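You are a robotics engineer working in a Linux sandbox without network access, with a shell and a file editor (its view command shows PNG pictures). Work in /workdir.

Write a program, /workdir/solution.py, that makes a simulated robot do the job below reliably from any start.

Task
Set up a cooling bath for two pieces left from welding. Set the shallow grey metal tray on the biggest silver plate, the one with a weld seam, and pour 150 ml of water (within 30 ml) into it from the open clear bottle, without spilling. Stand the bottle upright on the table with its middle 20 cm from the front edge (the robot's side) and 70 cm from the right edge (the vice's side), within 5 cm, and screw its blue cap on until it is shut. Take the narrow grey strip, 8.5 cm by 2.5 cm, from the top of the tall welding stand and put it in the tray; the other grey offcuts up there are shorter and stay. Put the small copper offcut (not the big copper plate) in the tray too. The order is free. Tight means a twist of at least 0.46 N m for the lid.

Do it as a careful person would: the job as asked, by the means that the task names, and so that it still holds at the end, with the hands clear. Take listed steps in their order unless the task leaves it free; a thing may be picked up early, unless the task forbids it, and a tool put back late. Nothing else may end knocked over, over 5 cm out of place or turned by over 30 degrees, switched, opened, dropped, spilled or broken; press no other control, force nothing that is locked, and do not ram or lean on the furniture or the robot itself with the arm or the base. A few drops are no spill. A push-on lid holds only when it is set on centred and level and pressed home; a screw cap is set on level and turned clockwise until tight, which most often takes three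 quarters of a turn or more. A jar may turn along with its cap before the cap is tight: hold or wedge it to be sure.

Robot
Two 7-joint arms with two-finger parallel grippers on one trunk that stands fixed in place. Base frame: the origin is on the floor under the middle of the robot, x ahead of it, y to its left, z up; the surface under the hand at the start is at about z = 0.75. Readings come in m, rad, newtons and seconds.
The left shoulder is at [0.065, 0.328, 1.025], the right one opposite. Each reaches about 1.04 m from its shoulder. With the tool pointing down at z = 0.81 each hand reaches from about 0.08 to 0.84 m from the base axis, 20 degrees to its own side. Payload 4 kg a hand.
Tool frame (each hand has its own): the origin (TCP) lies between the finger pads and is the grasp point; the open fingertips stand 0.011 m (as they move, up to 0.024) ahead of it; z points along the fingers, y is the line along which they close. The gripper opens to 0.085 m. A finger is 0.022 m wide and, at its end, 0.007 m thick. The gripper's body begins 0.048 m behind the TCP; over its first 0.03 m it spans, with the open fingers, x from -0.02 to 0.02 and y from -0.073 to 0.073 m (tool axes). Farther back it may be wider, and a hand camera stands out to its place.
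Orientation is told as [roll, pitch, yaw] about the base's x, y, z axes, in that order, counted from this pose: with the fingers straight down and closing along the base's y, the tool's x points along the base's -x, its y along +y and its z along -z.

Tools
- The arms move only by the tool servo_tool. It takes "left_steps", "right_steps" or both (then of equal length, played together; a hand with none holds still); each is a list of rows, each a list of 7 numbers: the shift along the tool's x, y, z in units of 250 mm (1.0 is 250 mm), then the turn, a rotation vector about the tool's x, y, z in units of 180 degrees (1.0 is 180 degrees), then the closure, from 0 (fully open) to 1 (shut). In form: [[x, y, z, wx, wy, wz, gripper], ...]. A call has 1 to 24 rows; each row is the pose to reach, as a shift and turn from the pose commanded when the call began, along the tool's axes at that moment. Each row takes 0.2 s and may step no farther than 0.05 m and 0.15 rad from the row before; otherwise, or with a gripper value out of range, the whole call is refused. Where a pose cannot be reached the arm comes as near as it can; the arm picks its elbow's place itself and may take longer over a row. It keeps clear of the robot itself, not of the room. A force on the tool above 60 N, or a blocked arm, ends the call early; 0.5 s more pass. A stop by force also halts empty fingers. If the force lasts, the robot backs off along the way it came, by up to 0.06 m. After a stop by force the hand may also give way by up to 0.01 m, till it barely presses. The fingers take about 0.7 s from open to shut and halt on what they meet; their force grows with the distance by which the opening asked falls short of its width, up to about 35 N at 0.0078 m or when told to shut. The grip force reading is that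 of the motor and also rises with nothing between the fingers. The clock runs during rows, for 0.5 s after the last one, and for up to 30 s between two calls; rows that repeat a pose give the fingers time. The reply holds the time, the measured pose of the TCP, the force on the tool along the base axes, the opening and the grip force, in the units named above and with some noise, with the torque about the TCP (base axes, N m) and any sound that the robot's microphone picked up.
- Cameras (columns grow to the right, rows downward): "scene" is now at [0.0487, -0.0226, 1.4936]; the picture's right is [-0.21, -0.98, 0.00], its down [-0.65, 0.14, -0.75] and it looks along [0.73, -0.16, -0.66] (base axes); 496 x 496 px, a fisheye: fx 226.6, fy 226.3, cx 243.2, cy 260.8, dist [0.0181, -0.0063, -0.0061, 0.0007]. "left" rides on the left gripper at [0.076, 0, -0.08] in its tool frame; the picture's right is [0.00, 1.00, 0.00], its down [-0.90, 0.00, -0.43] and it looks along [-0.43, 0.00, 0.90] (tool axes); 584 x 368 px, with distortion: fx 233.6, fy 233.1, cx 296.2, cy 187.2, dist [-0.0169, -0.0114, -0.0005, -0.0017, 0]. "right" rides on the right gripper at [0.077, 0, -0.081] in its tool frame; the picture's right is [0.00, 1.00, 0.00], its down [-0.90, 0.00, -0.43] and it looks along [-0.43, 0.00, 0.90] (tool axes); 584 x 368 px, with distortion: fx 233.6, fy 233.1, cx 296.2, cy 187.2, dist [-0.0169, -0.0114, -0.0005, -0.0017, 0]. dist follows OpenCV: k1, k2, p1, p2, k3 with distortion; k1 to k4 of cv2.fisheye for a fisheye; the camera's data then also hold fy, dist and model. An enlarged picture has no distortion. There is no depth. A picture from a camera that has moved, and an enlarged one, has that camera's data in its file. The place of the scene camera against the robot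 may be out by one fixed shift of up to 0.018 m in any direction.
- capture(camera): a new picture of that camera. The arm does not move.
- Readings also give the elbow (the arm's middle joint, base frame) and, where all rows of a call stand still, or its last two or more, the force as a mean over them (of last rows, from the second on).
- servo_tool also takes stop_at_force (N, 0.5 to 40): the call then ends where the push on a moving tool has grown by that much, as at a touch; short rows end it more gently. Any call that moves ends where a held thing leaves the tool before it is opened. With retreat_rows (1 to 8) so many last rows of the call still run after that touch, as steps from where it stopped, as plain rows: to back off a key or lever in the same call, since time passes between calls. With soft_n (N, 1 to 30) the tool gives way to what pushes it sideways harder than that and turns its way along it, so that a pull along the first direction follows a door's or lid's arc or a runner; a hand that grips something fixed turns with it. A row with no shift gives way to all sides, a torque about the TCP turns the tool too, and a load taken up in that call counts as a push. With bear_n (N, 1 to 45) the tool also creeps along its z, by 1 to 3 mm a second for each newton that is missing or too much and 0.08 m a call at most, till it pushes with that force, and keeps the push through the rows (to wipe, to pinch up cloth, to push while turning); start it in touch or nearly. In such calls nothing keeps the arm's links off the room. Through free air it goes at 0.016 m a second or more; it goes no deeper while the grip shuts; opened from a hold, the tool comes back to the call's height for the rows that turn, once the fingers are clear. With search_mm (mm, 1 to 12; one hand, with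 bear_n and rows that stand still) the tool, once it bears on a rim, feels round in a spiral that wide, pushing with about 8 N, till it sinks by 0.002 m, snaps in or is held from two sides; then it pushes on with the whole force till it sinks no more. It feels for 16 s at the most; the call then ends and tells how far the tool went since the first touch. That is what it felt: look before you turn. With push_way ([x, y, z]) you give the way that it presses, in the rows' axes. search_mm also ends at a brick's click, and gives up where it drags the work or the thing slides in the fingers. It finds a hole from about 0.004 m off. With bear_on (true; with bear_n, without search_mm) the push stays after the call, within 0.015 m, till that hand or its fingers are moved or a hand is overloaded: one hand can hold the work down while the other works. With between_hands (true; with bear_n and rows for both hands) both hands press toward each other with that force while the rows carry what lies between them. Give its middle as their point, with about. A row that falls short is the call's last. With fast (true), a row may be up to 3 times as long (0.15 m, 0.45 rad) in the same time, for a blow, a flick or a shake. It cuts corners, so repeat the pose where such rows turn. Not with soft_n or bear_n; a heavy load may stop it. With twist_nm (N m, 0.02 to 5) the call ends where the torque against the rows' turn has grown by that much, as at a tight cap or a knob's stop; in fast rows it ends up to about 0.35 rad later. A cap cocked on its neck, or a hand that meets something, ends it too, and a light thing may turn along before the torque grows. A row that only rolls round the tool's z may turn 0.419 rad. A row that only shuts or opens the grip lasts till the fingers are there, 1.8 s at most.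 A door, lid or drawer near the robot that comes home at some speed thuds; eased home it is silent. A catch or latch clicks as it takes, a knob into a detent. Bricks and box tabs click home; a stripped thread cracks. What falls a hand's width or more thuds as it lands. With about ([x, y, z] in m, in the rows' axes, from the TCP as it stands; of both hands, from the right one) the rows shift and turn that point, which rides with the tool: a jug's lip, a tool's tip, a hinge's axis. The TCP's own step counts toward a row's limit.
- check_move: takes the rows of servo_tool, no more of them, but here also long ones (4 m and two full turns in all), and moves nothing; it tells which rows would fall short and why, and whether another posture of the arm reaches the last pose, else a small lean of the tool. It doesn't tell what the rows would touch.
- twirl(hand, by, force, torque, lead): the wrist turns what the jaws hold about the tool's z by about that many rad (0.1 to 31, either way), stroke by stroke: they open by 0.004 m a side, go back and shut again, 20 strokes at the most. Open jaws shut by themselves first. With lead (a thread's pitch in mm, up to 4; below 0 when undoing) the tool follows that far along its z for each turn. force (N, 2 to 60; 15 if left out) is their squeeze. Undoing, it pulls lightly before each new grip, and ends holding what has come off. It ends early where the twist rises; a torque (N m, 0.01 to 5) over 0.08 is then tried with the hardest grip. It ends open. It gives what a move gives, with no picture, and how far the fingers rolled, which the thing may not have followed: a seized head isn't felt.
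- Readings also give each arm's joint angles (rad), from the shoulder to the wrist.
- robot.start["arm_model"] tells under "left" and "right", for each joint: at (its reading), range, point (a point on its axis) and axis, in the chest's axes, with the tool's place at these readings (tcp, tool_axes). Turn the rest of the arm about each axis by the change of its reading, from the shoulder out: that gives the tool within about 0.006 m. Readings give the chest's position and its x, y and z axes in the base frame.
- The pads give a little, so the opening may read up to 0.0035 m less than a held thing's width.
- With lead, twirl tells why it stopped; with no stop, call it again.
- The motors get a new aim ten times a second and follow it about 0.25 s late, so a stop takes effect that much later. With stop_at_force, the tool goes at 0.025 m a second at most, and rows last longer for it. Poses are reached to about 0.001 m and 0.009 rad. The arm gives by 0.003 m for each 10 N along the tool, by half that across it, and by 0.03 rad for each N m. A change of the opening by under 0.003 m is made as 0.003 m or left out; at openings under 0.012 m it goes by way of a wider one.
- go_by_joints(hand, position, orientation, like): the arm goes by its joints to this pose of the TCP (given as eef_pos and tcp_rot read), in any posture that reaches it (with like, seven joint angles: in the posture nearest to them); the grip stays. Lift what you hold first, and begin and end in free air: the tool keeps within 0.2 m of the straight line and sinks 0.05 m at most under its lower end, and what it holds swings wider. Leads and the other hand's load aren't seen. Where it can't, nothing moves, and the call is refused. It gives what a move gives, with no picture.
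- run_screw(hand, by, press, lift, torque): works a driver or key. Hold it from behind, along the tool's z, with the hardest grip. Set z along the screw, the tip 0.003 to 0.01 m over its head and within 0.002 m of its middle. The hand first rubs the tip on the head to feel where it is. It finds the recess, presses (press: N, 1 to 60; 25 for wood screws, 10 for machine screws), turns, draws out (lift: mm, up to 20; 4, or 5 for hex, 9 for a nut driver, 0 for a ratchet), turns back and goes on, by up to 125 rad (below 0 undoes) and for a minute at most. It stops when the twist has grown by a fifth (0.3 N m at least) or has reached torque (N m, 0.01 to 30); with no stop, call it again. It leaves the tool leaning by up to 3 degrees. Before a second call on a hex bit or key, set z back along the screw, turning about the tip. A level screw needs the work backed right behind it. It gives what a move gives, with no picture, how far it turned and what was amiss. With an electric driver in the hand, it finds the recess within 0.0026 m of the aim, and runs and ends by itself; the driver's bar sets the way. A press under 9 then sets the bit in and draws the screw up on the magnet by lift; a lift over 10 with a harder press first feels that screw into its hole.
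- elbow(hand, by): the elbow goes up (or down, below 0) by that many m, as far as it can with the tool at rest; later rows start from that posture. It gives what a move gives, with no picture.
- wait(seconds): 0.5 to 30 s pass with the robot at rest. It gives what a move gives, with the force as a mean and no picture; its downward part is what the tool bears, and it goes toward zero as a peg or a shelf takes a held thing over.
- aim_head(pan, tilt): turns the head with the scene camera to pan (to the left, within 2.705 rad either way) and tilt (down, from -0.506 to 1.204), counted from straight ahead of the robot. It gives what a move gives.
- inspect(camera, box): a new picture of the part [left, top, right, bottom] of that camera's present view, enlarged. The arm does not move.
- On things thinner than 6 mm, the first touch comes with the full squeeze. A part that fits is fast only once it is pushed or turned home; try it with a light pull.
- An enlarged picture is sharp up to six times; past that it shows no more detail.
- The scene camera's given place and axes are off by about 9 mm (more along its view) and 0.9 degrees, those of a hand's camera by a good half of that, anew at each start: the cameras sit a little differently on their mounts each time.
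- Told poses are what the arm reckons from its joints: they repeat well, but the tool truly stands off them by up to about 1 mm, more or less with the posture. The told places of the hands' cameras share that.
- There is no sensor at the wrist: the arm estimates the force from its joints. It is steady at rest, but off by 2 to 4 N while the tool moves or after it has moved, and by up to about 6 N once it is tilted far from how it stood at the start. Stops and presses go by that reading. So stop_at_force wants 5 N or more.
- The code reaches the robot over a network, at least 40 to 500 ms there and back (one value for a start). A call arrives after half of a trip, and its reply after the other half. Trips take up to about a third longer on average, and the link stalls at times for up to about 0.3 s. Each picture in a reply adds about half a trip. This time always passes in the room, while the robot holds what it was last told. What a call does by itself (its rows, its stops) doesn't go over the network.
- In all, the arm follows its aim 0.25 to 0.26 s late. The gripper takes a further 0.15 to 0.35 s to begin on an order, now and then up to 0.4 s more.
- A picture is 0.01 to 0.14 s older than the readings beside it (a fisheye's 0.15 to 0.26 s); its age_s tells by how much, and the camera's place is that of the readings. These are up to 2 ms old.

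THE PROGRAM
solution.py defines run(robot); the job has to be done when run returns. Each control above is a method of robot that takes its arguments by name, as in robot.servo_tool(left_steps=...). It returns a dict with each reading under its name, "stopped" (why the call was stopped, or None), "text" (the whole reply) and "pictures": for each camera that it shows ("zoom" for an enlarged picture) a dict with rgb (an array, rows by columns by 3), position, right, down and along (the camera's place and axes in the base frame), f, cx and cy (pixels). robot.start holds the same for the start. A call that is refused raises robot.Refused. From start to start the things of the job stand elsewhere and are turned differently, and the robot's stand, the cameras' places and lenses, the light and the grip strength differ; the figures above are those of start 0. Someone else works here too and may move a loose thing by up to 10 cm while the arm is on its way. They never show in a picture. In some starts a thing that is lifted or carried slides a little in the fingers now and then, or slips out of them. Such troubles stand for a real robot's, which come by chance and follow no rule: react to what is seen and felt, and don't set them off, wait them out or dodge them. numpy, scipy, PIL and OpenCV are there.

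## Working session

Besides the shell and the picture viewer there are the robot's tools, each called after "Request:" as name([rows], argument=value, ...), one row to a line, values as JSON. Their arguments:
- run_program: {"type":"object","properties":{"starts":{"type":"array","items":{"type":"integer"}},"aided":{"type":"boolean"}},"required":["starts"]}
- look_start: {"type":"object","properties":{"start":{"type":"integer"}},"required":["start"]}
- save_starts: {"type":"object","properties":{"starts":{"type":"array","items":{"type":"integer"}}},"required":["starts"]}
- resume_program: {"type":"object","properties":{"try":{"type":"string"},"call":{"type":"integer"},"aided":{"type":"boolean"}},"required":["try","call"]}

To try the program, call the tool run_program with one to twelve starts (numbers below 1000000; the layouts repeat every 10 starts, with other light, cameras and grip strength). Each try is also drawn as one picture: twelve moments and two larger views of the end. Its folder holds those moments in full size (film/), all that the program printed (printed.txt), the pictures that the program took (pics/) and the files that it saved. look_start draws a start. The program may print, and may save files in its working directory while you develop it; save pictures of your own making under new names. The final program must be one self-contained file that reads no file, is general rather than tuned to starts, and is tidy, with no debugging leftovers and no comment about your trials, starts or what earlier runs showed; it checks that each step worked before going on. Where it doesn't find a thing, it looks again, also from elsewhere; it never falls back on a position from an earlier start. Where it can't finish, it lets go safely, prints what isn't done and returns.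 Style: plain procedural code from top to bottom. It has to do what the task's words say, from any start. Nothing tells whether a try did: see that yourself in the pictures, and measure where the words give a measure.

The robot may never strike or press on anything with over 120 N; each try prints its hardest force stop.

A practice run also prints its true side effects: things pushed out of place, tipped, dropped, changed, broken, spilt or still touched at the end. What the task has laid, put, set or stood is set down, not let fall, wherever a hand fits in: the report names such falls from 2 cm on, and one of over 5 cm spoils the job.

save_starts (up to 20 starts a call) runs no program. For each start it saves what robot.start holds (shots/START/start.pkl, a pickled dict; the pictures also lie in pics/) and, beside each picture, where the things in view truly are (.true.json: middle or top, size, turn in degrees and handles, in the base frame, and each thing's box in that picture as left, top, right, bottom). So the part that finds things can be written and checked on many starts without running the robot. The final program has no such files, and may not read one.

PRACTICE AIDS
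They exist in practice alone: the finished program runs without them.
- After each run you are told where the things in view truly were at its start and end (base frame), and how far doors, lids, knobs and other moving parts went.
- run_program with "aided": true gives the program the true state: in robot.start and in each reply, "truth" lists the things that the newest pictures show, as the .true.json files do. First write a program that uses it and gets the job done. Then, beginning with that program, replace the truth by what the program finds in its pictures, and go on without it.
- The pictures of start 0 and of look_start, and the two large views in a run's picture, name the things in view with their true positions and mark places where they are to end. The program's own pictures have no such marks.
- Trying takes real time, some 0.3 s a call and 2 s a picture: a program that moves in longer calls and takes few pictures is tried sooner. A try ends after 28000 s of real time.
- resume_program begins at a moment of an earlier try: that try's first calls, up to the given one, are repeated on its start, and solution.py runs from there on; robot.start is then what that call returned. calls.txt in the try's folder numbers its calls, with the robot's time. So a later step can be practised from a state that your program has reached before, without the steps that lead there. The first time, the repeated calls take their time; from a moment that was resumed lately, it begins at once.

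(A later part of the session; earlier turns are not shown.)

```bash
cd /workdir; ls; ls src dev runs | head -100; wc -l src/*; grep -n "WB\|WC" src/*
```

```text
__pycache__
dev
pics
runs
shots
solution.py
src
start0
dev:
arms.py
base.py
build.sh
cam.py
e1.py
ev.sh
fake.py
fake_extra.py
kin.py
lg.py
mont.py
p2.py
p3.py
p4.py
proto.py
replay.py
shim.py
slides.py
test_repick.py
test_spill.py
vfind.py
vring.py
vt.py

runs:
002_start0
003_start0
004_start0
005_start0
006_start0
007_start1
008_start1
009_start0
009_start2
009_start3
010_start10
010_start11
010_start12
010_start13
010_start14
010_start15
010_start16
010_start17
010_start18
010_start19
011_start12
012_start12
013_start12
014_start12
015_start12
016_start20
016_start21
016_start22
016_start23
017_start23
018_start30
018_start31
018_start32
018_start33
018_start34
018_start35
018_start36
018_start37
018_start38
018_start39

src:
a_head.py
b_motion.py
c_camera.py
d_find.py
e_steps.py
   62 src/a_head.py
  394 src/b_motion.py
  109 src/c_camera.py
  317 src/d_find.py
  870 src/e_steps.py
 1752 total
src/d_find.py:265:                contrast = blue - blueness(outer, view) + WB * np.clip(blue / WC, 0, 1) * np.abs(brightness(inner) - brightness(outer))
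```

```bash
cd /workdir; cat src/a_head.py src/b_motion.py src/c_camera.py
```

```text
"""Sets up a cooling bath on a welding table with a two-armed robot.

The strip and the copper offcut go into the tray, the tray goes onto the welded plate, 150 ml
of water are poured in, and the bottle is stood at its place and capped.

Lengths are in metres in the robot's base frame, angles in degrees and volumes in millilitres.
A "way" is a tool pose [x, y, z, yaw, lean]: the fingers lean from straight down towards the
heading yaw, and the hand camera rides on that side. A "spot" is a thing's [x, y, z, yaw], with
z the height of what it lies on and yaw the heading of its long side.
"""
import cv2
import numpy as np
from scipy import ndimage
from scipy.optimize import least_squares
from scipy.spatial.transform import Rotation

UP = np.array([0.0, 0.0, 1.0])
FINGERS_DOWN = np.diag([-1.0, 1.0, -1.0])
HANDS = ('left', 'right')

# The job.
WATER_ML = 150.0
BOTTLE_FROM_CORNER = np.array([0.20, 0.70])
CAP_TORQUE = 0.7

# The furniture and the things: length, width and height.
TABLE = 0.75
STAND_TOP = 1.16
HOLE_PITCH = 0.1055
SIZE = {'tray': (0.16, 0.13, 0.03), 'plate': (0.16, 0.11, 0.006), 'strip': (0.085, 0.026, 0.002),
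        'copper': (0.06, 0.026, 0.004), 'cap': (0.038, 0.038, 0.016), 'ring': (0.037, 0.037, 0.0016),
        'rim': (0.1576, 0.1276, 0.0295)}
TRAY_WALL = 0.003
PIECES = ('strip', 'copper')
BOTTLE_RADIUS, BOTTLE_BORE, BOTTLE_HEIGHT = 0.04, 0.039, 0.218
RING_HEIGHT, CAP_SEAT, CAP_SHUT = 0.2012, 0.209, 0.2055
BEVEL = {'cap': 0.0009, 'ring': 0.0004}
LEAST_FIT = {'tray': 0.45, 'plate': 0.73, 'strip': 0.68, 'copper': 0.72, 'cap': 0.35, 'bottle': 0.3, 'ring': 0.22}

# Parts of the table to keep out of: x and y ranges from its front right corner, and height.
KEEP_OUT = {'stand': ((0.345, 1.5), (1.165, 1.35), 0.44), 'jig': ((0.05, 0.30), (1.28, 1.56), 0.08),
            'tools': ((0.32, 1.5), (0.0, 0.545), 0.05), 'back': ((0.57, 1.5), (0.0, 1.2), 0.05)}

# The robot.
FULL_OPENING = 0.085
UPPER_ARM, FOREARM, WRIST_TO_TCP = 0.421, 0.314, 0.309
SHOULDER = {'left': np.array([0.06, 0.33, 1.025]), 'right': np.array([0.06, -0.33, 1.025])}
MIDDLE_YAW = {'left': -35.0, 'right': 30.0}
PARK = {'left': np.array([0.36, 0.40, 1.14, 0.0, 0.0]), 'right': np.array([0.38, -0.50, 1.10, 0.0, 0.0])}
OVER_ALL = TABLE + BOTTLE_HEIGHT + 0.075
TURNING_LEVEL = np.array([[0.42, -0.02, 1.10, -44.0, 0.0], [0.50, -0.10, 1.08, -44.0, 81.0], [0.42, -0.12, 1.08, -90.0, 81.0]])

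# Handling the bottle: the grips' heights over its foot, their lean, and its gap to the table when carried.
POURING_GRIP, CAPPING_GRIP, GRIP_LEAN = 0.118, 0.095, 81.0
CARRY_GAP = 0.028
# Its bore holds this much per metre of level. The levels: what it keeps after one pour lying level,
# how much less for each degree beyond, and what a second pour at the same tilt drains.
ML_PER_METRE = 1e6 * np.pi * BOTTLE_BORE ** 2
LEVEL_KEPT, LEVEL_PER_DEGREE, LEVEL_DRAINED = 0.0595, 0.0054, 0.001

state = {}  # the robot, its latest readings, its cameras and what its hands hold
world = {}  # where each thing was last seen


# ---------------------------------------------------------------- moving the arms

def call(tool, **arguments):
    """Uses one of the robot's controls and keeps its readings."""
    reply = getattr(state['robot'], tool)(**arguments)
    state['now'].update(reply)
    return reply


def wrap(angle, period, middle=0.0):
    return (angle - middle + period / 2) % period - period / 2 + middle


def heading(yaw):
    return np.array([np.cos(np.radians(yaw)), np.sin(np.radians(yaw)), 0.0])


def apart(a, b):
    """The level distance between two places."""
    return float(np.hypot(a[0] - b[0], a[1] - b[1]))


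def raised(way, by):
    return way + np.array([0.0, 0.0, by, 0.0, 0.0])


def tool_axes(ways):
    """The tool's axes, as columns, for one way or many."""
    yaw, lean = np.radians(ways[..., 3]), np.radians(ways[..., 4])
    x = np.stack([np.cos(yaw) * np.cos(lean), np.sin(yaw) * np.cos(lean), np.sin(lean)], -1)
    y = np.stack([np.sin(yaw), -np.cos(yaw), 0 * yaw], -1)
    return np.stack([x, y, np.cross(x, y)], -1)


def pose(hand):
    turn = Rotation.from_euler('xyz', state['now'][hand + '_tcp_rot'])
    return np.array(state['now'][hand + '_eef_pos']), turn.as_matrix() @ FINGERS_DOWN


def present_way(hand):
    position, axes = pose(hand)
    yaw = np.degrees(np.arctan2(axes[0, 1], -axes[1, 1]))
    lean = np.degrees(np.arctan2(axes[2, 0], -axes[2, 2]))
    return np.r_[position, wrap(yaw, 360, MIDDLE_YAW[hand]), lean]


def other_hand(hand):
    return 'left' if hand == 'right' else 'right'


def opening(hand):
    return state['now'][hand + '_grip_width']


def tip_reach(width):
    """How far the fingertips, which close on an arc, stand ahead of the TCP."""
    return np.sqrt(0.057 ** 2 - (width / 2 - 0.005) ** 2) - 0.032


def set_grip(hand, width):
    """Opens or shuts the fingers and tells the opening that they came to."""
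    state['closure'][hand] = float(np.clip(1 - width / FULL_OPENING, 0, 1))
    call('servo_tool', **{hand + '_steps': [[0, 0, 0, 0, 0, 0, state['closure'][hand]]]})
    return opening(hand)


def follow(hand, poses, **options):
    """Plays (position, axes) pairs as rows. Tells why the arm was stopped, or None."""
    position, axes = pose(hand)
    for first in range(0, len(poses), 24):
        part = poses[first:first + 24]
        rows = [[*(axes.T @ (p - position) / 0.25).tolist(),
                 *(Rotation.from_matrix(axes.T @ a).as_rotvec() / np.pi).tolist(),
                 state['closure'][hand]] for p, a in part]
        stopped = call('servo_tool', **{hand + '_steps': rows}, **options)['stopped']
        if stopped:
            return stopped
        position, axes = part[-1]
    return None


def spaced(ways, step, turn, ease=0):
    """Ways along a polyline, at most step and turn apart, starting and ending slowly over ease rows."""
    ways = np.array(ways)
    change = np.diff(ways, axis=0)
    rows = np.maximum(np.linalg.norm(change[:, :3], axis=1) / step, np.hypot(*change[:, 3:].T) / turn)
    marks = np.r_[0, np.cumsum(rows + 1e-9)]
    count = int(np.ceil(marks[-1])) + ease
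    speed = np.minimum(np.minimum(np.arange(1, count + 1), np.arange(count, 0, -1)), ease + 1)
    along = np.cumsum(speed) / speed.sum() * marks[-1]
    return np.stack([np.interp(along, marks, column) for column in ways.T], -1)


def glide(hand, *ways, step=0.04, turn=7.0, ease=0, **options):
    """Moves in straight lines through the ways. Tells why the arm was stopped, or None."""
    samples = spaced([present_way(hand), *ways], step, turn, ease)
    return follow(hand, list(zip(samples[:, :3], tool_axes(samples))), **options)


def touch_down(hand, way):
    """Feels down to the way and slightly past it. Tells how far above it the touch came, or None."""
    for force in (6, 9):
        stopped = glide(hand, raised(way, -0.015), step=0.002, stop_at_force=force)
        if not stopped:
            return None
        above = pose(hand)[0][2] - way[2]
        if above < 0.002:
            break
    return above


def lift_elbow(hand):
    """Raises the elbow when it has sagged well below its highest place."""
    highest = arm_joints(hand, present_way(hand)[None])[0][0, 2]
    sag = highest - state['now'][hand + '_elbow'][2]
    if sag > 0.06:
        call('elbow', hand=hand, by=float(sag))


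# ---------------------------------------------------------------- keeping clear

def hand_balls(width):
    """Balls [x, y, z, radius] in the tool frame that cover the gripper, its camera and the wrist."""
    balls = [[0.074, 0, -0.092, 0.026], [0.045, 0, -0.10, 0.02]]
    balls += [[0, 0, z, 0.046] for z in (-0.10, -0.14, -0.18, -0.22, -0.26, -0.31)]
    for side in (-1, 1):
        balls += [[0, side * (width / 2 + 0.003), tip_reach(width) - 0.008, 0.011],
                  [0, side * (width / 2 + 0.006), -0.012, 0.014],
                  [0, side * (width / 2 + 0.014), -0.035, 0.017],
                  [0, side * (width / 4 + 0.033), -0.062, 0.022],
                  [0.05, side * 0.022, -0.17, 0.03]]
    return np.array(balls)


def arm_joints(hand, ways):
    """The elbow at its highest, the wrist, and how much reach is to spare, for each way."""
    along = tool_axes(ways)[:, :, 2]
    wrist = ways[:, :3] - WRIST_TO_TCP * along
    span = np.linalg.norm(wrist - SHOULDER[hand], axis=1, keepdims=True)
    out = (wrist - SHOULDER[hand]) / span
    upward = UP - out * out[:, 2:]
    upward /= np.linalg.norm(upward, axis=1, keepdims=True)
    cosine = np.clip((UPPER_ARM ** 2 + span ** 2 - FOREARM ** 2) / (2 * UPPER_ARM * span), -1, 1)
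    elbow = SHOULDER[hand] + UPPER_ARM * (cosine * out + np.sqrt(1 - cosine ** 2) * upward)
    bend = np.arccos(np.clip(np.sum((wrist - elbow) * along, axis=1) / FOREARM, -1, 1))
    bearing = np.degrees(np.arctan2(out[:, 1], out[:, 0]))
    spare = np.min([0.725 - span[:, 0], span[:, 0] - 0.25, 0.2 * (1.98 - bend),
                    0.001 * (165 - np.abs(ways[:, 3] - bearing))], axis=0)
    return elbow, wrist, spare


def robot_balls(hand):
    """Balls in the base frame that cover one arm as it stands, with what it holds."""
    position, axes = pose(hand)
    balls = np.vstack([hand_balls(opening(hand)), state['load'][hand]])
    balls[:, :3] = position + balls[:, :3] @ axes.T
    elbow, wrist = np.array(state['now'][hand + '_elbow']), position - WRIST_TO_TCP * axes[:, 2]
    links = np.vstack([np.linspace(SHOULDER[hand], elbow, 9), np.linspace(elbow, wrist, 7)])
    return np.vstack([balls, np.c_[links, np.full(len(links), 0.055)]])


def thing_balls(name, spot):
    """Balls in the base frame that cover the bottle or the outline of a flat thing."""
    if name == 'bottle':
        heights = [0.025, 0.05, 0.08, 0.11, 0.14, 0.17, 0.2]
        return np.c_[spot[:3] + np.outer(heights, UP), [0.042] * 5 + [0.035, 0.022]]
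    length, width, height = SIZE[name]
    radius = min(max(height, width) / 2, 0.016)
    u, v = np.meshgrid(np.linspace(-1, 1, 5) * (length / 2 - 0.7 * radius),
                       np.linspace(-1, 1, 5 if name == 'tray' else 1) * (width / 2 - 0.7 * radius) * (name == 'tray'))
    middles = spot[:3] + np.outer(u, heading(spot[3])) + np.outer(v, heading(spot[3] + 90)) + UP * height / 2
    return np.c_[middles, np.full(len(middles), radius)]


def in_tool_frame(balls, position, axes):
    return np.c_[(balls[:, :3] - position) @ axes, balls[:, 3]]


def on_table(from_front, from_right):
    """The place on the table at these distances from its front and right edges."""
    table = world['table']
    return table[:3] + from_front * heading(table[3]) + from_right * heading(table[3] + 90)


def obstacles(ignore):
    """Upright boxes (middle, yaw, half length, half width, corner radius, top) to stay out of."""
    boxes = []
    for name, (xs, ys, height) in KEEP_OUT.items():
        if name not in ignore:
            middle = on_table(np.mean(xs), np.mean(ys))[:2]
            boxes.append((middle, world['table'][3], np.ptp(xs) / 2, np.ptp(ys) / 2, 0.0, TABLE + height))
    for name in ('tray', 'cap', 'copper', 'strip', 'plate'):
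        if name in world and name not in ignore and world[name][2] < TABLE + 0.05:
            spot, (length, width, height) = world[name], SIZE[name]
            boxes.append((spot[:2], spot[3], length / 2, width / 2, 0.0, spot[2] + height))
    if 'bottle' in world and 'bottle' not in ignore:
        boxes.append((world['bottle'][:2], 0.0, 0.0, 0.0, BOTTLE_RADIUS, TABLE + 0.18))
        boxes.append((world['bottle'][:2], 0.0, 0.0, 0.0, 0.025, TABLE + BOTTLE_HEIGHT + 0.008))
    return boxes


def clearance(hand, ways, balls, ignore=()):
    """For each way, the least of: the gap to obstacles, that to the other arm, and the spare reach."""
    ways = np.atleast_2d(ways)
    elbow, wrist, spare = arm_joints(hand, ways)
    forearm = np.stack([elbow + (wrist - elbow) * share for share in (0, 0.25, 0.5, 0.75)], 1)
    points = ways[:, None, :3] + np.einsum('nij,mj->nmi', tool_axes(ways), balls[:, :3])
    points, radii = np.concatenate([points, forearm], 1), np.r_[balls[:, 3], [0.05] * 4]
    gap = spare + 0.01 * (spare > 0)
    for middle, yaw, half_length, half_width, rounding, top in obstacles(ignore):
        offset = points[..., :2] - middle
        outside = np.hypot(np.maximum(np.abs(offset @ heading(yaw)[:2]) - half_length, 0),
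                           np.maximum(np.abs(offset @ heading(yaw + 90)[:2]) - half_width, 0)) - rounding
        over = points[..., 2] - top
        distance = np.hypot(np.maximum(outside, 0), np.maximum(over, 0)) + np.minimum(np.maximum(outside, over), 0)
        low = top < TABLE + 0.06
        gap = np.minimum(gap, (distance - radii).min(1) * (3 if low else 1))
    if 'arm' not in ignore:
        other = robot_balls(other_hand(hand))
        distance = np.linalg.norm(points[:, :, None] - other[:, :3], axis=-1) - other[:, 3]
        gap = np.minimum(gap, (distance.min(2) - radii).min(1) - 0.01)
    return gap


def plan_route(hand, start, goal, levels, balls, ignore=()):
    """Ways from start to goal that cross at the first of the levels where there is room, and their cost."""
    generator = np.random.default_rng(0)
    for rank, level in enumerate(levels):
        lifted, over = raised(start, max(level - start[2], 0)), raised(goal, max(level - goal[2], 0))
        best, best_cost = None, np.inf
        for trial in range(240):
            shares = np.sort(generator.uniform(0.1, 0.9, min(trial, 1 + trial % 2)))
            vias = lifted + np.outer(shares, over - lifted)
            vias[:, :2] += generator.normal(0, 0.11, (len(shares), 2))
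            vias[:, 0] = np.maximum(vias[:, 0], world['table'][0] + 0.07)
            if trial % 3 == 2:
                vias[:, 2] = max(lifted[2], over[2])
            ways = [start, lifted, *vias, over, goal]
            samples = spaced(ways, 0.02, 10.0)
            if 0.01 * len(samples) >= best_cost:
                continue
            gap = clearance(hand, samples, balls, ignore)
            cost = 0.01 * len(samples) + np.sum(np.maximum(1 - gap / 0.04, 0) ** 2) * 0.2
            if gap.min() > 0 and cost < best_cost:
                best, best_cost = ways[1:], cost
        if best is not None:
            return best, best_cost + 5 * rank
    return None, np.inf


def travel(hand, goal, ignore=()):
    """Takes an empty hand to the goal, over everything that stands on the table."""
    balls = hand_balls(opening(hand))
    for _ in range(3):
        start = present_way(hand)
        direct = spaced([start, goal], 0.02, 10.0)
        if apart(start, goal) < 0.06 and clearance(hand, direct, balls, ignore).min() > 0:
            ways = [goal]
        else:
            start = back_out(hand, balls, ignore)
            ways = plan_route(hand, start, goal, [OVER_ALL, STAND_TOP + 0.11, TABLE], balls, ignore)[0]
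        if ways is None:
            raise RuntimeError('the %s hand has no free way' % hand)
        stopped = glide(hand, *ways)
        lift_elbow(hand)
        if not stopped and np.linalg.norm(pose(hand)[0] - goal[:3]) < 0.01:
            return
    raise RuntimeError('the %s hand did not get where it was sent' % hand)


def back_out(hand, balls, ignore):
    """Rises straight up while the hand stands too close to something to plan from there."""
    for _ in range(6):
        if clearance(hand, present_way(hand), balls, ignore)[0] > 0:
            break
        glide(hand, raised(present_way(hand), 0.04), step=0.02)
    return present_way(hand)


def unfold(hand):
    """Brings an arm into the posture with the elbow up and every joint far from its limits, and parks it."""
    place = np.array([0.33, SHOULDER[hand][1], STAND_TOP + 0.12 * (hand == 'left')])
    position, axes = pose(hand)
    follow(hand, [(p, axes) for p in np.linspace(position, place, 7)[1:]])
    call('go_by_joints', hand=hand, position=place.tolist(), orientation=[0.0, 0.0, float(np.pi)],
         like=[0.0, 0.0, 0.0, 1.5, 0.0, 1.6, 0.0])
    glide(hand, PARK[hand])


def is_level(hand):
    return present_way(hand)[4] > 60


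def park(hand):
    """Takes an empty hand out of the way, pointing down, and unfolds its arm if that has wound itself up."""
    if is_level(hand):
        travel(hand, TURNING_LEVEL[2])
        glide(hand, TURNING_LEVEL[1], TURNING_LEVEL[0])
        lift_elbow(hand)
    if np.abs(present_way(hand) - PARK[hand])[:3].max() > 0.02:
        travel(hand, PARK[hand])
        if abs(state['now'][hand + '_joint angles'][0]) > 1.1:
            unfold(hand)


def turn_level():
    """Turns the left hand level, high over the table, with its elbow up."""
    if not is_level('left'):
        park('left')
        travel('left', TURNING_LEVEL[0])
        for way in TURNING_LEVEL[1:]:
            glide('left', way)
            lift_elbow('left')


# ---------------------------------------------------------------- gripping and carrying

def yaws_for(hand, yaw):
    """The headings within the wrist's range that equal yaw but for half turns."""
    options = wrap(yaw, 180, MIDDLE_YAW[hand]) + 180 * np.arange(-1, 2)
    return [float(option) for option in options if abs(option - MIDDLE_YAW[hand]) < 170]


def pinch_way(point, yaw, lean, width):
    """The way at which the lowest corner of the fingertips is at the point."""
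    axes = tool_axes(np.array([0, 0, 0, yaw, lean], float))
    return np.r_[point - axes[:, 2] * tip_reach(width) + axes[:, 0] * 0.011 * (lean > 0), yaw, lean]


def viewpoint(way):
    """A way above a grip from which the hand camera sees past the fingers."""
    return way + np.r_[0.075 * UP - 0.02 * heading(way[3]), 0, 0]


def approach_gap(hand, way, width, ignore):
    """The clearance on the way down to a grip."""
    top = raised(viewpoint(way), max(OVER_ALL - viewpoint(way)[2], 0))
    column = np.vstack([top, spaced([top, viewpoint(way), raised(way, 0.02), way], 0.02, 10)])
    return clearance(hand, column, hand_balls(width), ignore).min()


def take_hold(hand, name):
    """Notes that the hand now carries the thing."""
    state['held'][hand] = name
    state['load'][hand] = in_tool_frame(thing_balls(name, world[name]), *pose(hand))


def let_go(hand, width):
    set_grip(hand, width)
    state['held'][hand], state['load'][hand] = None, np.zeros((0, 4))


def withdraw(hand, width):
    """Opens the fingers and rises from a grip to its viewpoint."""
    let_go(hand, width)
    glide(hand, raised(present_way(hand), 0.04), viewpoint(present_way(hand)), step=0.02)


def still_holds(hand, width):
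    return opening(hand) > width - max(0.3 * width, 0.0012)


def loaded_balls(hand):
    return np.vstack([hand_balls(opening(hand)), state['load'][hand]])


def loaded_route(hand, goal, levels, ignore):
    ways = plan_route(hand, present_way(hand), goal, levels, loaded_balls(hand), ignore)[0]
    if ways is None:
        raise RuntimeError('the %s hand has no free way with the %s' % (hand, state['held'][hand]))
    return ways


def carry(hand, goal, levels, width, ignore, step=0.02):
    """Takes the hand with its load to the goal. Tells whether the load is still in it."""
    for _ in range(3):
        if not still_holds(hand, width):
            return False
        glide(hand, *loaded_route(hand, goal, levels, ignore), step=step, turn=5.0, ease=3)
        if np.linalg.norm(pose(hand)[0] - goal[:3]) < 0.01:
            return still_holds(hand, width)
    raise RuntimeError('the %s hand was held up with the %s' % (hand, state['held'][hand]))


def room_at(place, ignore=()):
    """The level gap between a place and the nearest thing or the table's front edge."""
    gaps = [(place[:3] - on_table(0, 0)) @ heading(world['table'][3])]
    for middle, yaw, half_length, half_width, rounding, _ in obstacles(ignore):
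        offset = place[:2] - middle
        gaps.append(np.hypot(max(abs(offset @ heading(yaw)[:2]) - half_length, 0),
                             max(abs(offset @ heading(yaw + 90)[:2]) - half_width, 0)) - rounding)
    return min(gaps)


# ---------------------------------------------------------------- pictures

def as_view(camera, picture):
    """A picture with its camera's data and with the balls that may hide things in it."""
    view = {key: picture[key] for key in ('rgb', 'f', 'cx', 'cy', 'fy', 'dist', 'model') if key in picture}
    axes = np.column_stack([picture['right'], picture['down'], picture['along']])
    view.update(camera=camera, position=np.array(picture['position']), axes=Rotation.from_matrix(axes).as_matrix(),
                robot=np.vstack([robot_balls(hand) for hand in HANDS]))
    if 'dist' in view:
        state['plain view'][camera] = (view, pose(camera) if camera in HANDS else None)
    return view


def look(camera):
    return as_view(camera, call('capture', camera=camera)['pictures'][camera])


def zoom(camera, point, radius):
    """An enlarged view of what lies within radius of the point."""
    view, then = state['plain view'][camera]
    if camera in HANDS:
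        position, axes = pose(camera)
        turn = axes @ then[1].T
        view = dict(view, position=position + turn @ (view['position'] - then[0]), axes=turn @ view['axes'])
    size = np.array(view['rgb'].shape[1::-1])
    rim = project(view, point[:3] + radius * np.vstack([np.eye(3), -np.eye(3)]))
    low, high = np.clip(rim.min(0), 0, size), np.clip(rim.max(0), 0, size)
    half = size / 2 * np.clip(((high - low) / size).max(), 1 / 6, 1)
    middle = np.clip((low + high) / 2, half, size - half)
    box = [int(round(v)) for v in (*(middle - half), *(middle + half))]
    return as_view(camera, call('inspect', camera=camera, box=box)['pictures']['zoom'])


def true_camera(view, fix=None):
    """The camera's place and axes with the correction for its mount."""
    fix = state['mount fix'][view['camera']] if fix is None else fix
    return view['position'] + view['axes'] @ fix[:3], view['axes'] @ Rotation.from_rotvec(fix[3:]).as_matrix()


def through_lens(view, x, y):
    """Where directions (x, y, 1) in the camera's axes land in the picture."""
    if view.get('model') == 'fisheye':
        k, r = view['dist'], np.hypot(x, y) + 1e-12
        t = np.arctan(r)
        scale = t * (1 + k[0] * t ** 2 + k[1] * t ** 4 + k[2] * t ** 6 + k[3] * t ** 8) / r
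        x, y = x * scale, y * scale
    elif 'dist' in view:
        k, r2 = view['dist'], np.minimum(x * x + y * y, 3.0)
        scale = 1 + k[0] * r2 + k[1] * r2 ** 2 + k[4] * r2 ** 3
        x, y = (x * scale + 2 * k[2] * x * y + k[3] * (r2 + 2 * x * x),
                y * scale + 2 * k[3] * x * y + k[2] * (r2 + 2 * y * y))
    return np.stack([view['f'] * x + view['cx'], view.get('fy', view['f']) * y + view['cy']], -1)


def project(view, points, fix=None):
    position, axes = true_camera(view, fix)
    local = (points - position) @ axes
    depth = np.maximum(local[..., 2], 0.05 * np.linalg.norm(local, axis=-1))
    return through_lens(view, local[..., 0] / depth, local[..., 1] / depth)


def onto_level(view, pixels, z):
    """The points at height z that the pixels show."""
    xy = (pixels - [view['cx'], view['cy']]) / view['f']
    for _ in range(25):
        xy = xy + (pixels - through_lens(view, xy[..., 0], xy[..., 1])) / view['f']
    position, axes = true_camera(view)
    rays = np.concatenate([xy, np.ones_like(xy[..., :1])], -1) @ axes.T
    return position + rays * (z - position[2]) / np.minimum(rays[..., 2:], -1e-6)


def sample(view, points):
    """The colours that a sheet of points has in the view, and which of them lie in the picture."""
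    pixels = project(view, points).astype(np.float32)
    image = view['rgb'].astype(np.float32)
    shrink = np.median(np.linalg.norm(np.diff(pixels[::8], axis=1), axis=-1))
    if shrink > 1.3:
        image = cv2.GaussianBlur(image, (0, 0), min(0.4 * shrink, 4.0))
    inside = np.all((pixels > 2) & (pixels < np.array(image.shape[1::-1]) - 3), axis=-1)
    return cv2.remap(image, pixels, None, cv2.INTER_CUBIC, borderMode=cv2.BORDER_REPLICATE), inside


def hidden(view, points, balls):
    """Which of the points lie behind one of the balls."""
    position = true_camera(view)[0]
    rays = points - position
    length = np.linalg.norm(rays, axis=-1, keepdims=True)
    offsets = balls[:, :3] - position
    keep = np.linalg.norm(offsets, axis=1) > balls[:, 3] + 0.015
    offsets, radii = offsets[keep], balls[keep, 3]
    along = (rays / length) @ offsets.T
    miss = np.sum(offsets ** 2, axis=1) - along ** 2
    return np.any((miss < radii ** 2) & (along > 0) & (along < length), axis=-1)


def level_sheet(middle, half, step, yaw=0.0):
    """A level grid of points round the middle; columns run along the heading yaw."""
    u, v = (np.arange(-round(h / step), round(h / step) + 1) * step for h in half)
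    return middle[:3] + u[None, :, None] * heading(yaw) + v[:, None, None] * heading(yaw + 90)


def from_above(view, sheet, covers=()):
    """The view's colours on a level sheet, and where neither the robot nor the balls of the covers hide it."""
    image, inside = sample(view, sheet)
    covered = hidden(view, sheet[::4, ::4], np.vstack([view['robot'], *covers])).astype(np.uint8)
    covered = cv2.resize(cv2.dilate(covered, np.ones((2, 2), np.uint8)), inside.shape[::-1])
    return image, inside & (covered == 0)
```

```bash
cd /workdir; cat src/d_find.py
```

```text
# ---------------------------------------------------------------- the table and the cameras

def blurred(image, sigma):
    return cv2.GaussianBlur(image, (0, 0), sigma)


def brightness(image):
    return np.log(np.maximum(image.mean(-1), 0) + 8)


def peaks(score, spacing, least):
    """Rows and columns of the local maxima that reach the least score, best first."""
    found = np.argwhere((score == ndimage.maximum_filter(score, spacing)) & (score >= least))
    return found[np.argsort(-score[tuple(found.T)])]


def holes_in(view):
    """The pixels at which the view shows the table's dark round holes."""
    sheet = level_sheet(np.array([0.52, -0.2, TABLE]), (0.4, 0.84), 0.002)
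    image, free = from_above(view, sheet)
    grey = blurred(brightness(image), 1.0)
    rim = np.zeros((17, 17), np.uint8)
    cv2.circle(rim, (8, 8), 7, 1)
    depth = cv2.erode(grey, rim) - blurred(grey, 1.5)
    rays = sheet - view['position']
    detail = view['f'] * -rays[..., 2] / np.sum(rays ** 2, axis=-1)
    usable = cv2.erode((free & (detail > 280)).astype(np.uint8), np.ones((19, 19), np.uint8), borderValue=0)
    middles = []
    for row, column in peaks(depth * usable, 15, 0.3):
        patch = np.s_[row - 7:row + 8, column - 7:column + 8]
        dark = np.clip(np.median(grey[patch]) - grey[patch] - 0.15, 0, 0.3)
        if 20 < dark.sum() / 0.3 < 110:
            middles.append(np.average(sheet[patch], axis=(0, 1), weights=dark))
    return project(view, np.reshape(middles, (-1, 3)))


def grid_phase(points, yaw):
    """Where a square grid of holes with this heading lies among the points, and how well it fits them."""
    waves = np.exp(2j * np.pi / HOLE_PITCH * points @ np.array([heading(yaw), heading(yaw + 90)]).T).mean(0)
    return np.angle(waves) * HOLE_PITCH / (2 * np.pi), np.abs(waves).sum()


def holes_at(cells, grid):
    """The holes at these cells of a grid that is given as [offset, offset, pitch, pitch, yaw]."""
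    return TABLE * UP + (cells * grid[2:4] + grid[:2]) @ np.array([heading(grid[4]), heading(grid[4] + 90)])


def match_holes(view, pixels, grid, rough):
    """The grid's cells that the pixels show, and those pixels. A rough match allows for a shifted camera."""
    found = onto_level(view, pixels, TABLE)
    along = found @ np.array([heading(grid[4]), heading(grid[4] + 90)]).T - grid[:2]
    if rough and len(found):
        along -= wrap(grid_phase(found, grid[4])[0] - grid[:2], HOLE_PITCH)
    cells = np.round(along / grid[2:4])
    good = np.linalg.norm(along - cells * grid[2:4], axis=1) < (0.018 if rough else 0.004)
    return cells[good], pixels[good]


def calibrate(views):
    """Corrects the cameras' mounts until all views agree on the grid of holes. Returns the holes and their heading."""
    pixels = [holes_in(view) for view in views]
    by_hands = np.vstack([onto_level(view, seen, TABLE) for view, seen in zip(views, pixels) if view['camera'] in HANDS])
    if len(by_hands) < 40:
        raise RuntimeError('the table is not to be seen')
    yaw = max(np.arange(-15, 15, 0.25), key=lambda angle: grid_phase(by_hands, angle)[1])
    spread = np.repeat([0.005, 0.008, 0.005, 0.008, 0.015, 0.015], 3)

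    def misfit(unknowns):
        state['mount fix'].update(zip((*HANDS, 'scene'), unknowns[:18].reshape(3, 6)))
        errors = [(project(view, holes_at(cells, unknowns[18:])) - seen).ravel() * 500 / view['f']
                  for view, (cells, seen) in zip(views, matches)]
        return np.concatenate([*errors, 0.7 * unknowns[:18] / spread])

    unknowns = np.r_[np.zeros(18), grid_phase(by_hands, yaw)[0], HOLE_PITCH, HOLE_PITCH, yaw]
    for rough in (True, False):
        matches = [match_holes(view, seen, unknowns[18:], rough) for view, seen in zip(views, pixels)]
        unknowns = least_squares(misfit, unknowns, loss='soft_l1', x_scale=np.r_[spread, 0.005, 0.005, 0.001, 0.001, 0.5]).x
    return holes_at(np.vstack([cells for cells, _ in matches]), unknowns[18:]), unknowns[22]


def table_corner(holes, yaw):
    """The spot of the table's front right corner, half a pitch beyond its first row and column of holes."""
    corner = np.array([0.0, 0.0, TABLE])
    for direction in (heading(yaw), heading(yaw + 90)):
        lines, counts = np.unique(np.round(holes @ direction, 4), return_counts=True)
        corner += (lines[counts >= 3].min() - HOLE_PITCH / 2) * direction
    return np.r_[corner, yaw]


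# ---------------------------------------------------------------- finding flat things

def redness(image):
    return (image[..., 0] - image[..., 2]) / (np.maximum(image.sum(-1), 0) + 30)


def slopes_on(view, sheet, step, covers):
    """The view's gradients of brightness and redness on a sheet, together under 1 in length, and its free pixels."""
    image, free = from_above(view, sheet, covers)
    middle = sheet[sheet.shape[0] // 2, sheet.shape[1] // 2]
    sigma = max(0.8, 0.5 * np.linalg.norm(middle - view['position']) / view['f'] / step)
    layers = [blurred(layer, sigma) for layer in (brightness(image), 4 * redness(image))]
    slopes = np.dstack([np.gradient(layer, axis=axis) for axis in (1, 0) for layer in layers]) * sigma
    return slopes / np.sqrt(np.sum(slopes ** 2, axis=-1, keepdims=True) + 0.02 ** 2), free


def edge_field(name, view, sheet, step):
    """Two gradients along x, the same two along y, and where they count.

    A tray's wall shows as a dark band between its rim and its foot. Its field holds the gradient
    of that band, paired with the direction away from the camera, which tells the gradient's sign.
    """
    covers = [thing_balls(other, world[other]) for other in ('bottle', 'tray')[:1 + (name == 'plate')] if other in world]
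    if name == 'tray':
        away = sheet - true_camera(view)[0]
        away = away[..., :2] / -away[..., 2:]
        (rim, free), (foot, _) = (slopes_on(view, sheet - drop * UP, step, covers) for drop in (0.003, SIZE['tray'][2] + 0.004))
        slopes = (rim - foot) / 2
        slopes[..., 1::2] = away
    else:
        slopes, free = slopes_on(view, sheet, step, covers)
    return np.dstack([slopes * free[..., None], free]).astype(np.float32)


def side_strengths(name, fields, turn, shape, lengths):
    """How well each pixel of the turned fields lies amid a straight edge: one along the rows, one along the columns."""
    cos, sin = np.float32(turn[:, 0])
    sums, weights = np.zeros((2, 2, *shape), np.float32)
    for field in fields:
        field = cv2.warpAffine(field, turn, shape[::-1], flags=cv2.INTER_LINEAR | cv2.WARP_INVERSE_MAP)
        by_x, by_y, free = field[..., :2], field[..., 2:4], field[..., 4]
        for side, (across, box) in enumerate(((cos * by_y - sin * by_x, (lengths[0], 1)), (cos * by_x + sin * by_y, (1, lengths[1])))):
            if name == 'tray':
                facing = np.clip(across[..., 1] / 0.2, -1, 1)
                sums[side] += np.maximum(cv2.blur(across[..., 0] * facing, box), 0)
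                weights[side] += cv2.blur(np.abs(facing), box)
                continue
            mean = cv2.blur(across, box)
            if name == 'rim':
                sums[side] += np.maximum(np.roll(mean[..., 0], 1, side) - np.roll(mean[..., 0], -1, side), 0) / 2 + 0.15 * cv2.blur(free, box)
            else:
                sums[side] += np.hypot(mean[..., 0], mean[..., 1])
            weights[side] += cv2.blur(free, box)
    return (sums + 0.03) / (weights + 0.1)


def match_outline(name, views, middle, reach, step, yaws):
    """The spots within reach of the middle at which the thing's outline fits the views, as rows [spot, score], best first."""
    length, width, height = SIZE[name]
    sheet = level_sheet(middle[:3] + height * UP, np.array(reach) + np.hypot(length, width) / 2, step)
    fields = [field for field in (edge_field(name, view, sheet, step) for view in views) if field[..., 4].mean() > 0.1]
    found = [np.r_[middle[:4], 0]]
    for yaw in yaws:
        axes = np.array([heading(yaw)[:2], heading(yaw + 90)[:2]])
        size = 2 * np.ceil((np.abs(axes) @ reach + np.array([length, width]) / 2) / step + 1).astype(int) + 1
        turn = np.c_[axes.T, (np.array(sheet.shape[1::-1]) - 1) / 2 - axes.T @ (size - 1) / 2]
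        lengths = [int(0.45 * side / step) * 2 + 1 for side in (length, width)]
        score = np.ones(size[::-1], np.float32)
        for strength, shift in zip(side_strengths(name, fields, turn, tuple(size[::-1]), lengths),
                                   ([0, width / 2 / step], [length / 2 / step, 0])):
            for sign in (-1, 1):
                score *= cv2.warpAffine(strength, np.c_[np.eye(2), sign * np.array(shift)], tuple(size))
        for row, column in peaks(score, 9, 0.2 ** 4)[:12]:
            offset = (np.array([column, row]) - (size - 1) / 2) * step @ axes
            if np.all(np.abs(offset) <= reach):
                found.append(np.r_[middle[:2] + offset, middle[2], yaw, score[row, column] ** 0.25])
    return np.array(sorted(found, key=lambda row: -row[4]))


def lies_over(place, name, margin=0.0):
    """Whether the place is over a flat thing, at least the margin inside its outline."""
    offset, (length, width, _) = place[:3] - world[name][:3], SIZE[name]
    return bool(abs(offset @ heading(world[name][3])) < length / 2 - margin
                and abs(offset @ heading(world[name][3] + 90)) < width / 2 - margin)


def on_stand(spot):
    return bool(spot[2] > TABLE + 0.1)


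def level_under(name, place):
    """The height of what a thing at this place lies on."""
    level = TABLE
    for below, rise in (('plate', SIZE['plate'][2]), ('tray', TRAY_WALL)):
        if below in world and name not in (below, 'plate') and lies_over(place, below):
            level = max(level, world[below][2] + rise)
    return level


def tint(name, views, spot):
    """How much redder a thing's middle is than each view as a whole."""
    sheet = level_sheet(spot[:3] + SIZE[name][2] * UP, np.array(SIZE[name][:2]) * 0.35, 0.002, spot[3])
    seen = [(from_above(view, sheet), view['rgb'][::8, ::8].astype(float)) for view in views]
    return np.median(np.concatenate([redness(image[free]) - np.median(redness(whole)) for (image, free), whole in seen] + [[0]]))


def could_be(name, views, spot):
    """Tells the pieces from their like: copper by its colour, a fallen strip by not having lain there before."""
    if name == 'strip' and not on_stand(spot):
        before = match_outline(name, state['first views'], spot, (0.006, 0.006), 0.0015, spot[3] + np.array([-4, 0, 4]))
        if before[0, 4] > 0.55:
            return False
    return name not in PIECES or (tint(name, views, spot) > 0.065) == (name == 'copper')


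def find_flat(name, views, middle, reach):
    """Spots for the tray, the plate or a piece within reach of the middle, and how well they fit."""
    step, turn = (0.0015, 4) if name in PIECES else (0.003, 3)
    rows = match_outline(name, views, middle, reach, step, np.arange(0, 180, turn))
    options = []
    for _ in range(10):
        if len(rows) == 0 or len(options) == 4:
            break
        spot, rough = rows[0, :4], rows[0, 4]
        rows = rows[[apart(row, spot) > 0.015 for row in rows]]
        spot[2] = middle[2] if on_stand(middle) else level_under(name, spot)
        fine = match_outline('rim' if name == 'tray' else name, views, spot, (3 * step, 3 * step), step / 3,
                             spot[3] + np.linspace(-turn, turn, 9))[0]
        if could_be(name, views, fine[:4]):
            options.append((fine[:4], (rough + fine[4]) / 2))
    return options


# ---------------------------------------------------------------- finding round blue things

def blueness(image, view):
    return (image[..., 2] - image[..., 0]) / np.float32(3 * np.median(view['rgb'][::8, ::8]) + 30)


def silhouette(view, name, middle, axes):
    """Points on the outline that the cap or the ring has in the view, and the outward directions there in the picture."""
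    circle, (width, _, height) = np.array([heading(yaw) for yaw in range(0, 360, 4)]), SIZE[name]
    points = middle + np.vstack([circle * (width / 2 - inward) + side * UP * (height / 2 - BEVEL[name] + inward)
                                 for side in (-1, 1) for inward in (0, BEVEL[name])]) @ axes.T
    outward = circle[::2, :2]
    return points[np.argmax(outward @ project(view, points).T, axis=1)], outward


def fit_round(name, views, middle, axes=np.eye(3), reach=(0.0075, 0.0075, 0.0)):
    """Shifts the cap or the ring along its axes until its outline fits the views. Returns its middle and how well it fits."""
    for step in (0.001, 0.00025):
        spans = [np.arange(-round(far / step), round(far / step) + 1) * step for far in reach]
        shifts = np.stack(np.meshgrid(*spans), -1).reshape(-1, 3) @ axes.T
        total, count = np.zeros(len(shifts)), 15
        for view in views:
            points, outward = silhouette(view, name, middle, axes)
            pixels = project(view, points)
            covers = view['robot'][np.linalg.norm(view['robot'][:, :3] - middle, axis=1) > 0.045]
            keep = np.all((pixels > 0) & (pixels < view['rgb'].shape[1::-1]), axis=1) & ~hidden(view, points, covers)
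            if keep.sum() < 12:
                continue
            ray = middle - view['position']
            scale = view['f'] / np.linalg.norm(ray)
            hollow = name == 'ring' and abs(ray @ axes[:, 2]) > 0.5 * np.linalg.norm(ray)
            gap = max(1.0, 0.8 * step * scale)
            image = blurred(view['rgb'].astype(np.float32), 0.6 * gap)
            pixels = project(view, points[keep] + shifts[:, None])
            inner, outer, hole = (cv2.remap(image, (pixels + out * outward[keep]).astype(np.float32), None, cv2.INTER_LINEAR,
                                            borderMode=cv2.BORDER_REPLICATE) for out in (-gap, gap, -gap - 0.007 * scale))
            blue = blueness(inner, view)
            if hollow:
                contrast = 2 * (blue - np.maximum(blueness(outer, view), blueness(hole, view)))
            else:
                contrast = blue - blueness(outer, view) + WB * np.clip(blue / WC, 0, 1) * np.abs(brightness(inner) - brightness(outer))
            total += np.tanh(contrast / 0.1).sum(1)
            count += keep.sum()
        middle, reach = middle + shifts[np.argmax(total)], np.minimum(reach, 0.0015)
    return middle, total.max() / count


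def find_round(name, views, middle, reach):
    """Spots for the cap, or for the bottle by the blue ring round its neck or by its cap, and how well they fit."""
    part = 'ring' if name == 'bottle' and not state['capped'] else 'cap'
    rise = RING_HEIGHT if part == 'ring' else SIZE['cap'][2] / 2 + CAP_SHUT * (name == 'bottle')
    sheet = level_sheet(middle[:3] + rise * UP, np.array(reach) + 0.03, 0.002)
    distance = np.linalg.norm(level_sheet(np.zeros(3), (0.036, 0.036), 0.002), axis=-1)
    blue, plain = (distance < 0.014, np.abs(distance - 0.032) < 0.003) if part == 'cap' else (
        np.abs(distance - 0.017) < 0.0015, (distance < 0.01) | (np.abs(distance - 0.025) < 0.002))
    kernel = (blue / blue.sum() - plain / plain.sum()).astype(np.float32)
    total, weight = np.zeros(sheet.shape[:2]), 0.2
    for view in views:
        image, free = from_above(view, sheet)
        rays = view['position'] - sheet
        free = (cv2.blur(free.astype(np.float32), (19, 19)) > 0.6) & (rays[..., 2] > 0.35 * np.linalg.norm(rays, axis=-1))
        total, weight = total + cv2.filter2D(blueness(image, view), -1, kernel) * free, weight + free
    options = []
    for place in [middle, *(sheet[row, column] for row, column in peaks(total / weight, 15, 0.02)[:4])]:
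        place = np.r_[place[:2], rise + (level_under(name, place) if name == 'cap' else TABLE)]
        place, fit = fit_round(part, views, place)
        options.append((np.r_[place - rise * UP, 0.0], fit))
    return options


def find(name, views, near=None):
    """A thing's spot on the near half of the table, or within a hand's width of the spot near. None if it is not seen."""
    middle, reach = (np.r_[on_table(0.27, 0.8), 0], (0.27, 0.52)) if near is None else (near, (0.125, 0.125))
    options = (find_round if name in ('cap', 'bottle') else find_flat)(name, views, middle, reach)
    spot, fit = max(options, key=lambda option: option[1], default=(None, 0))
    return spot if fit > LEAST_FIT[name] else None


# ---------------------------------------------------------------- the water in the bottle

def water_line(view, foot, axis, levels):
    """How much the bottle's far wall shows one thin, unbroken and about level line at each of the levels."""
    bearing = np.degrees(np.arctan2(*(foot + 0.1 * axis - view['position'])[1::-1]))
    out = np.array([heading(bearing + angle) for angle in range(-40, 41)])
    out *= BOTTLE_BORE / np.sqrt(1 - (out @ axis) ** 2)[:, None]
    image, inside = sample(view, foot + levels[:, None, None] * axis + out)
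    ridge = np.abs(ndimage.gaussian_filter(brightness(image), (1.5, 2.0), order=(2, 0))) * inside
    ridge = ndimage.uniform_filter1d(ridge, 5, axis=0)
    ridge /= ridge + 4 * np.median(ridge[inside])
    rows, columns = np.indices(ridge.shape)
    slanted = [ndimage.map_coordinates(ridge, [rows + slope * (columns - 40), columns], order=1)
               for slope in np.linspace(-0.25, 0.25, 21)]
    return np.percentile(slanted, 30, axis=2).max(0)
```

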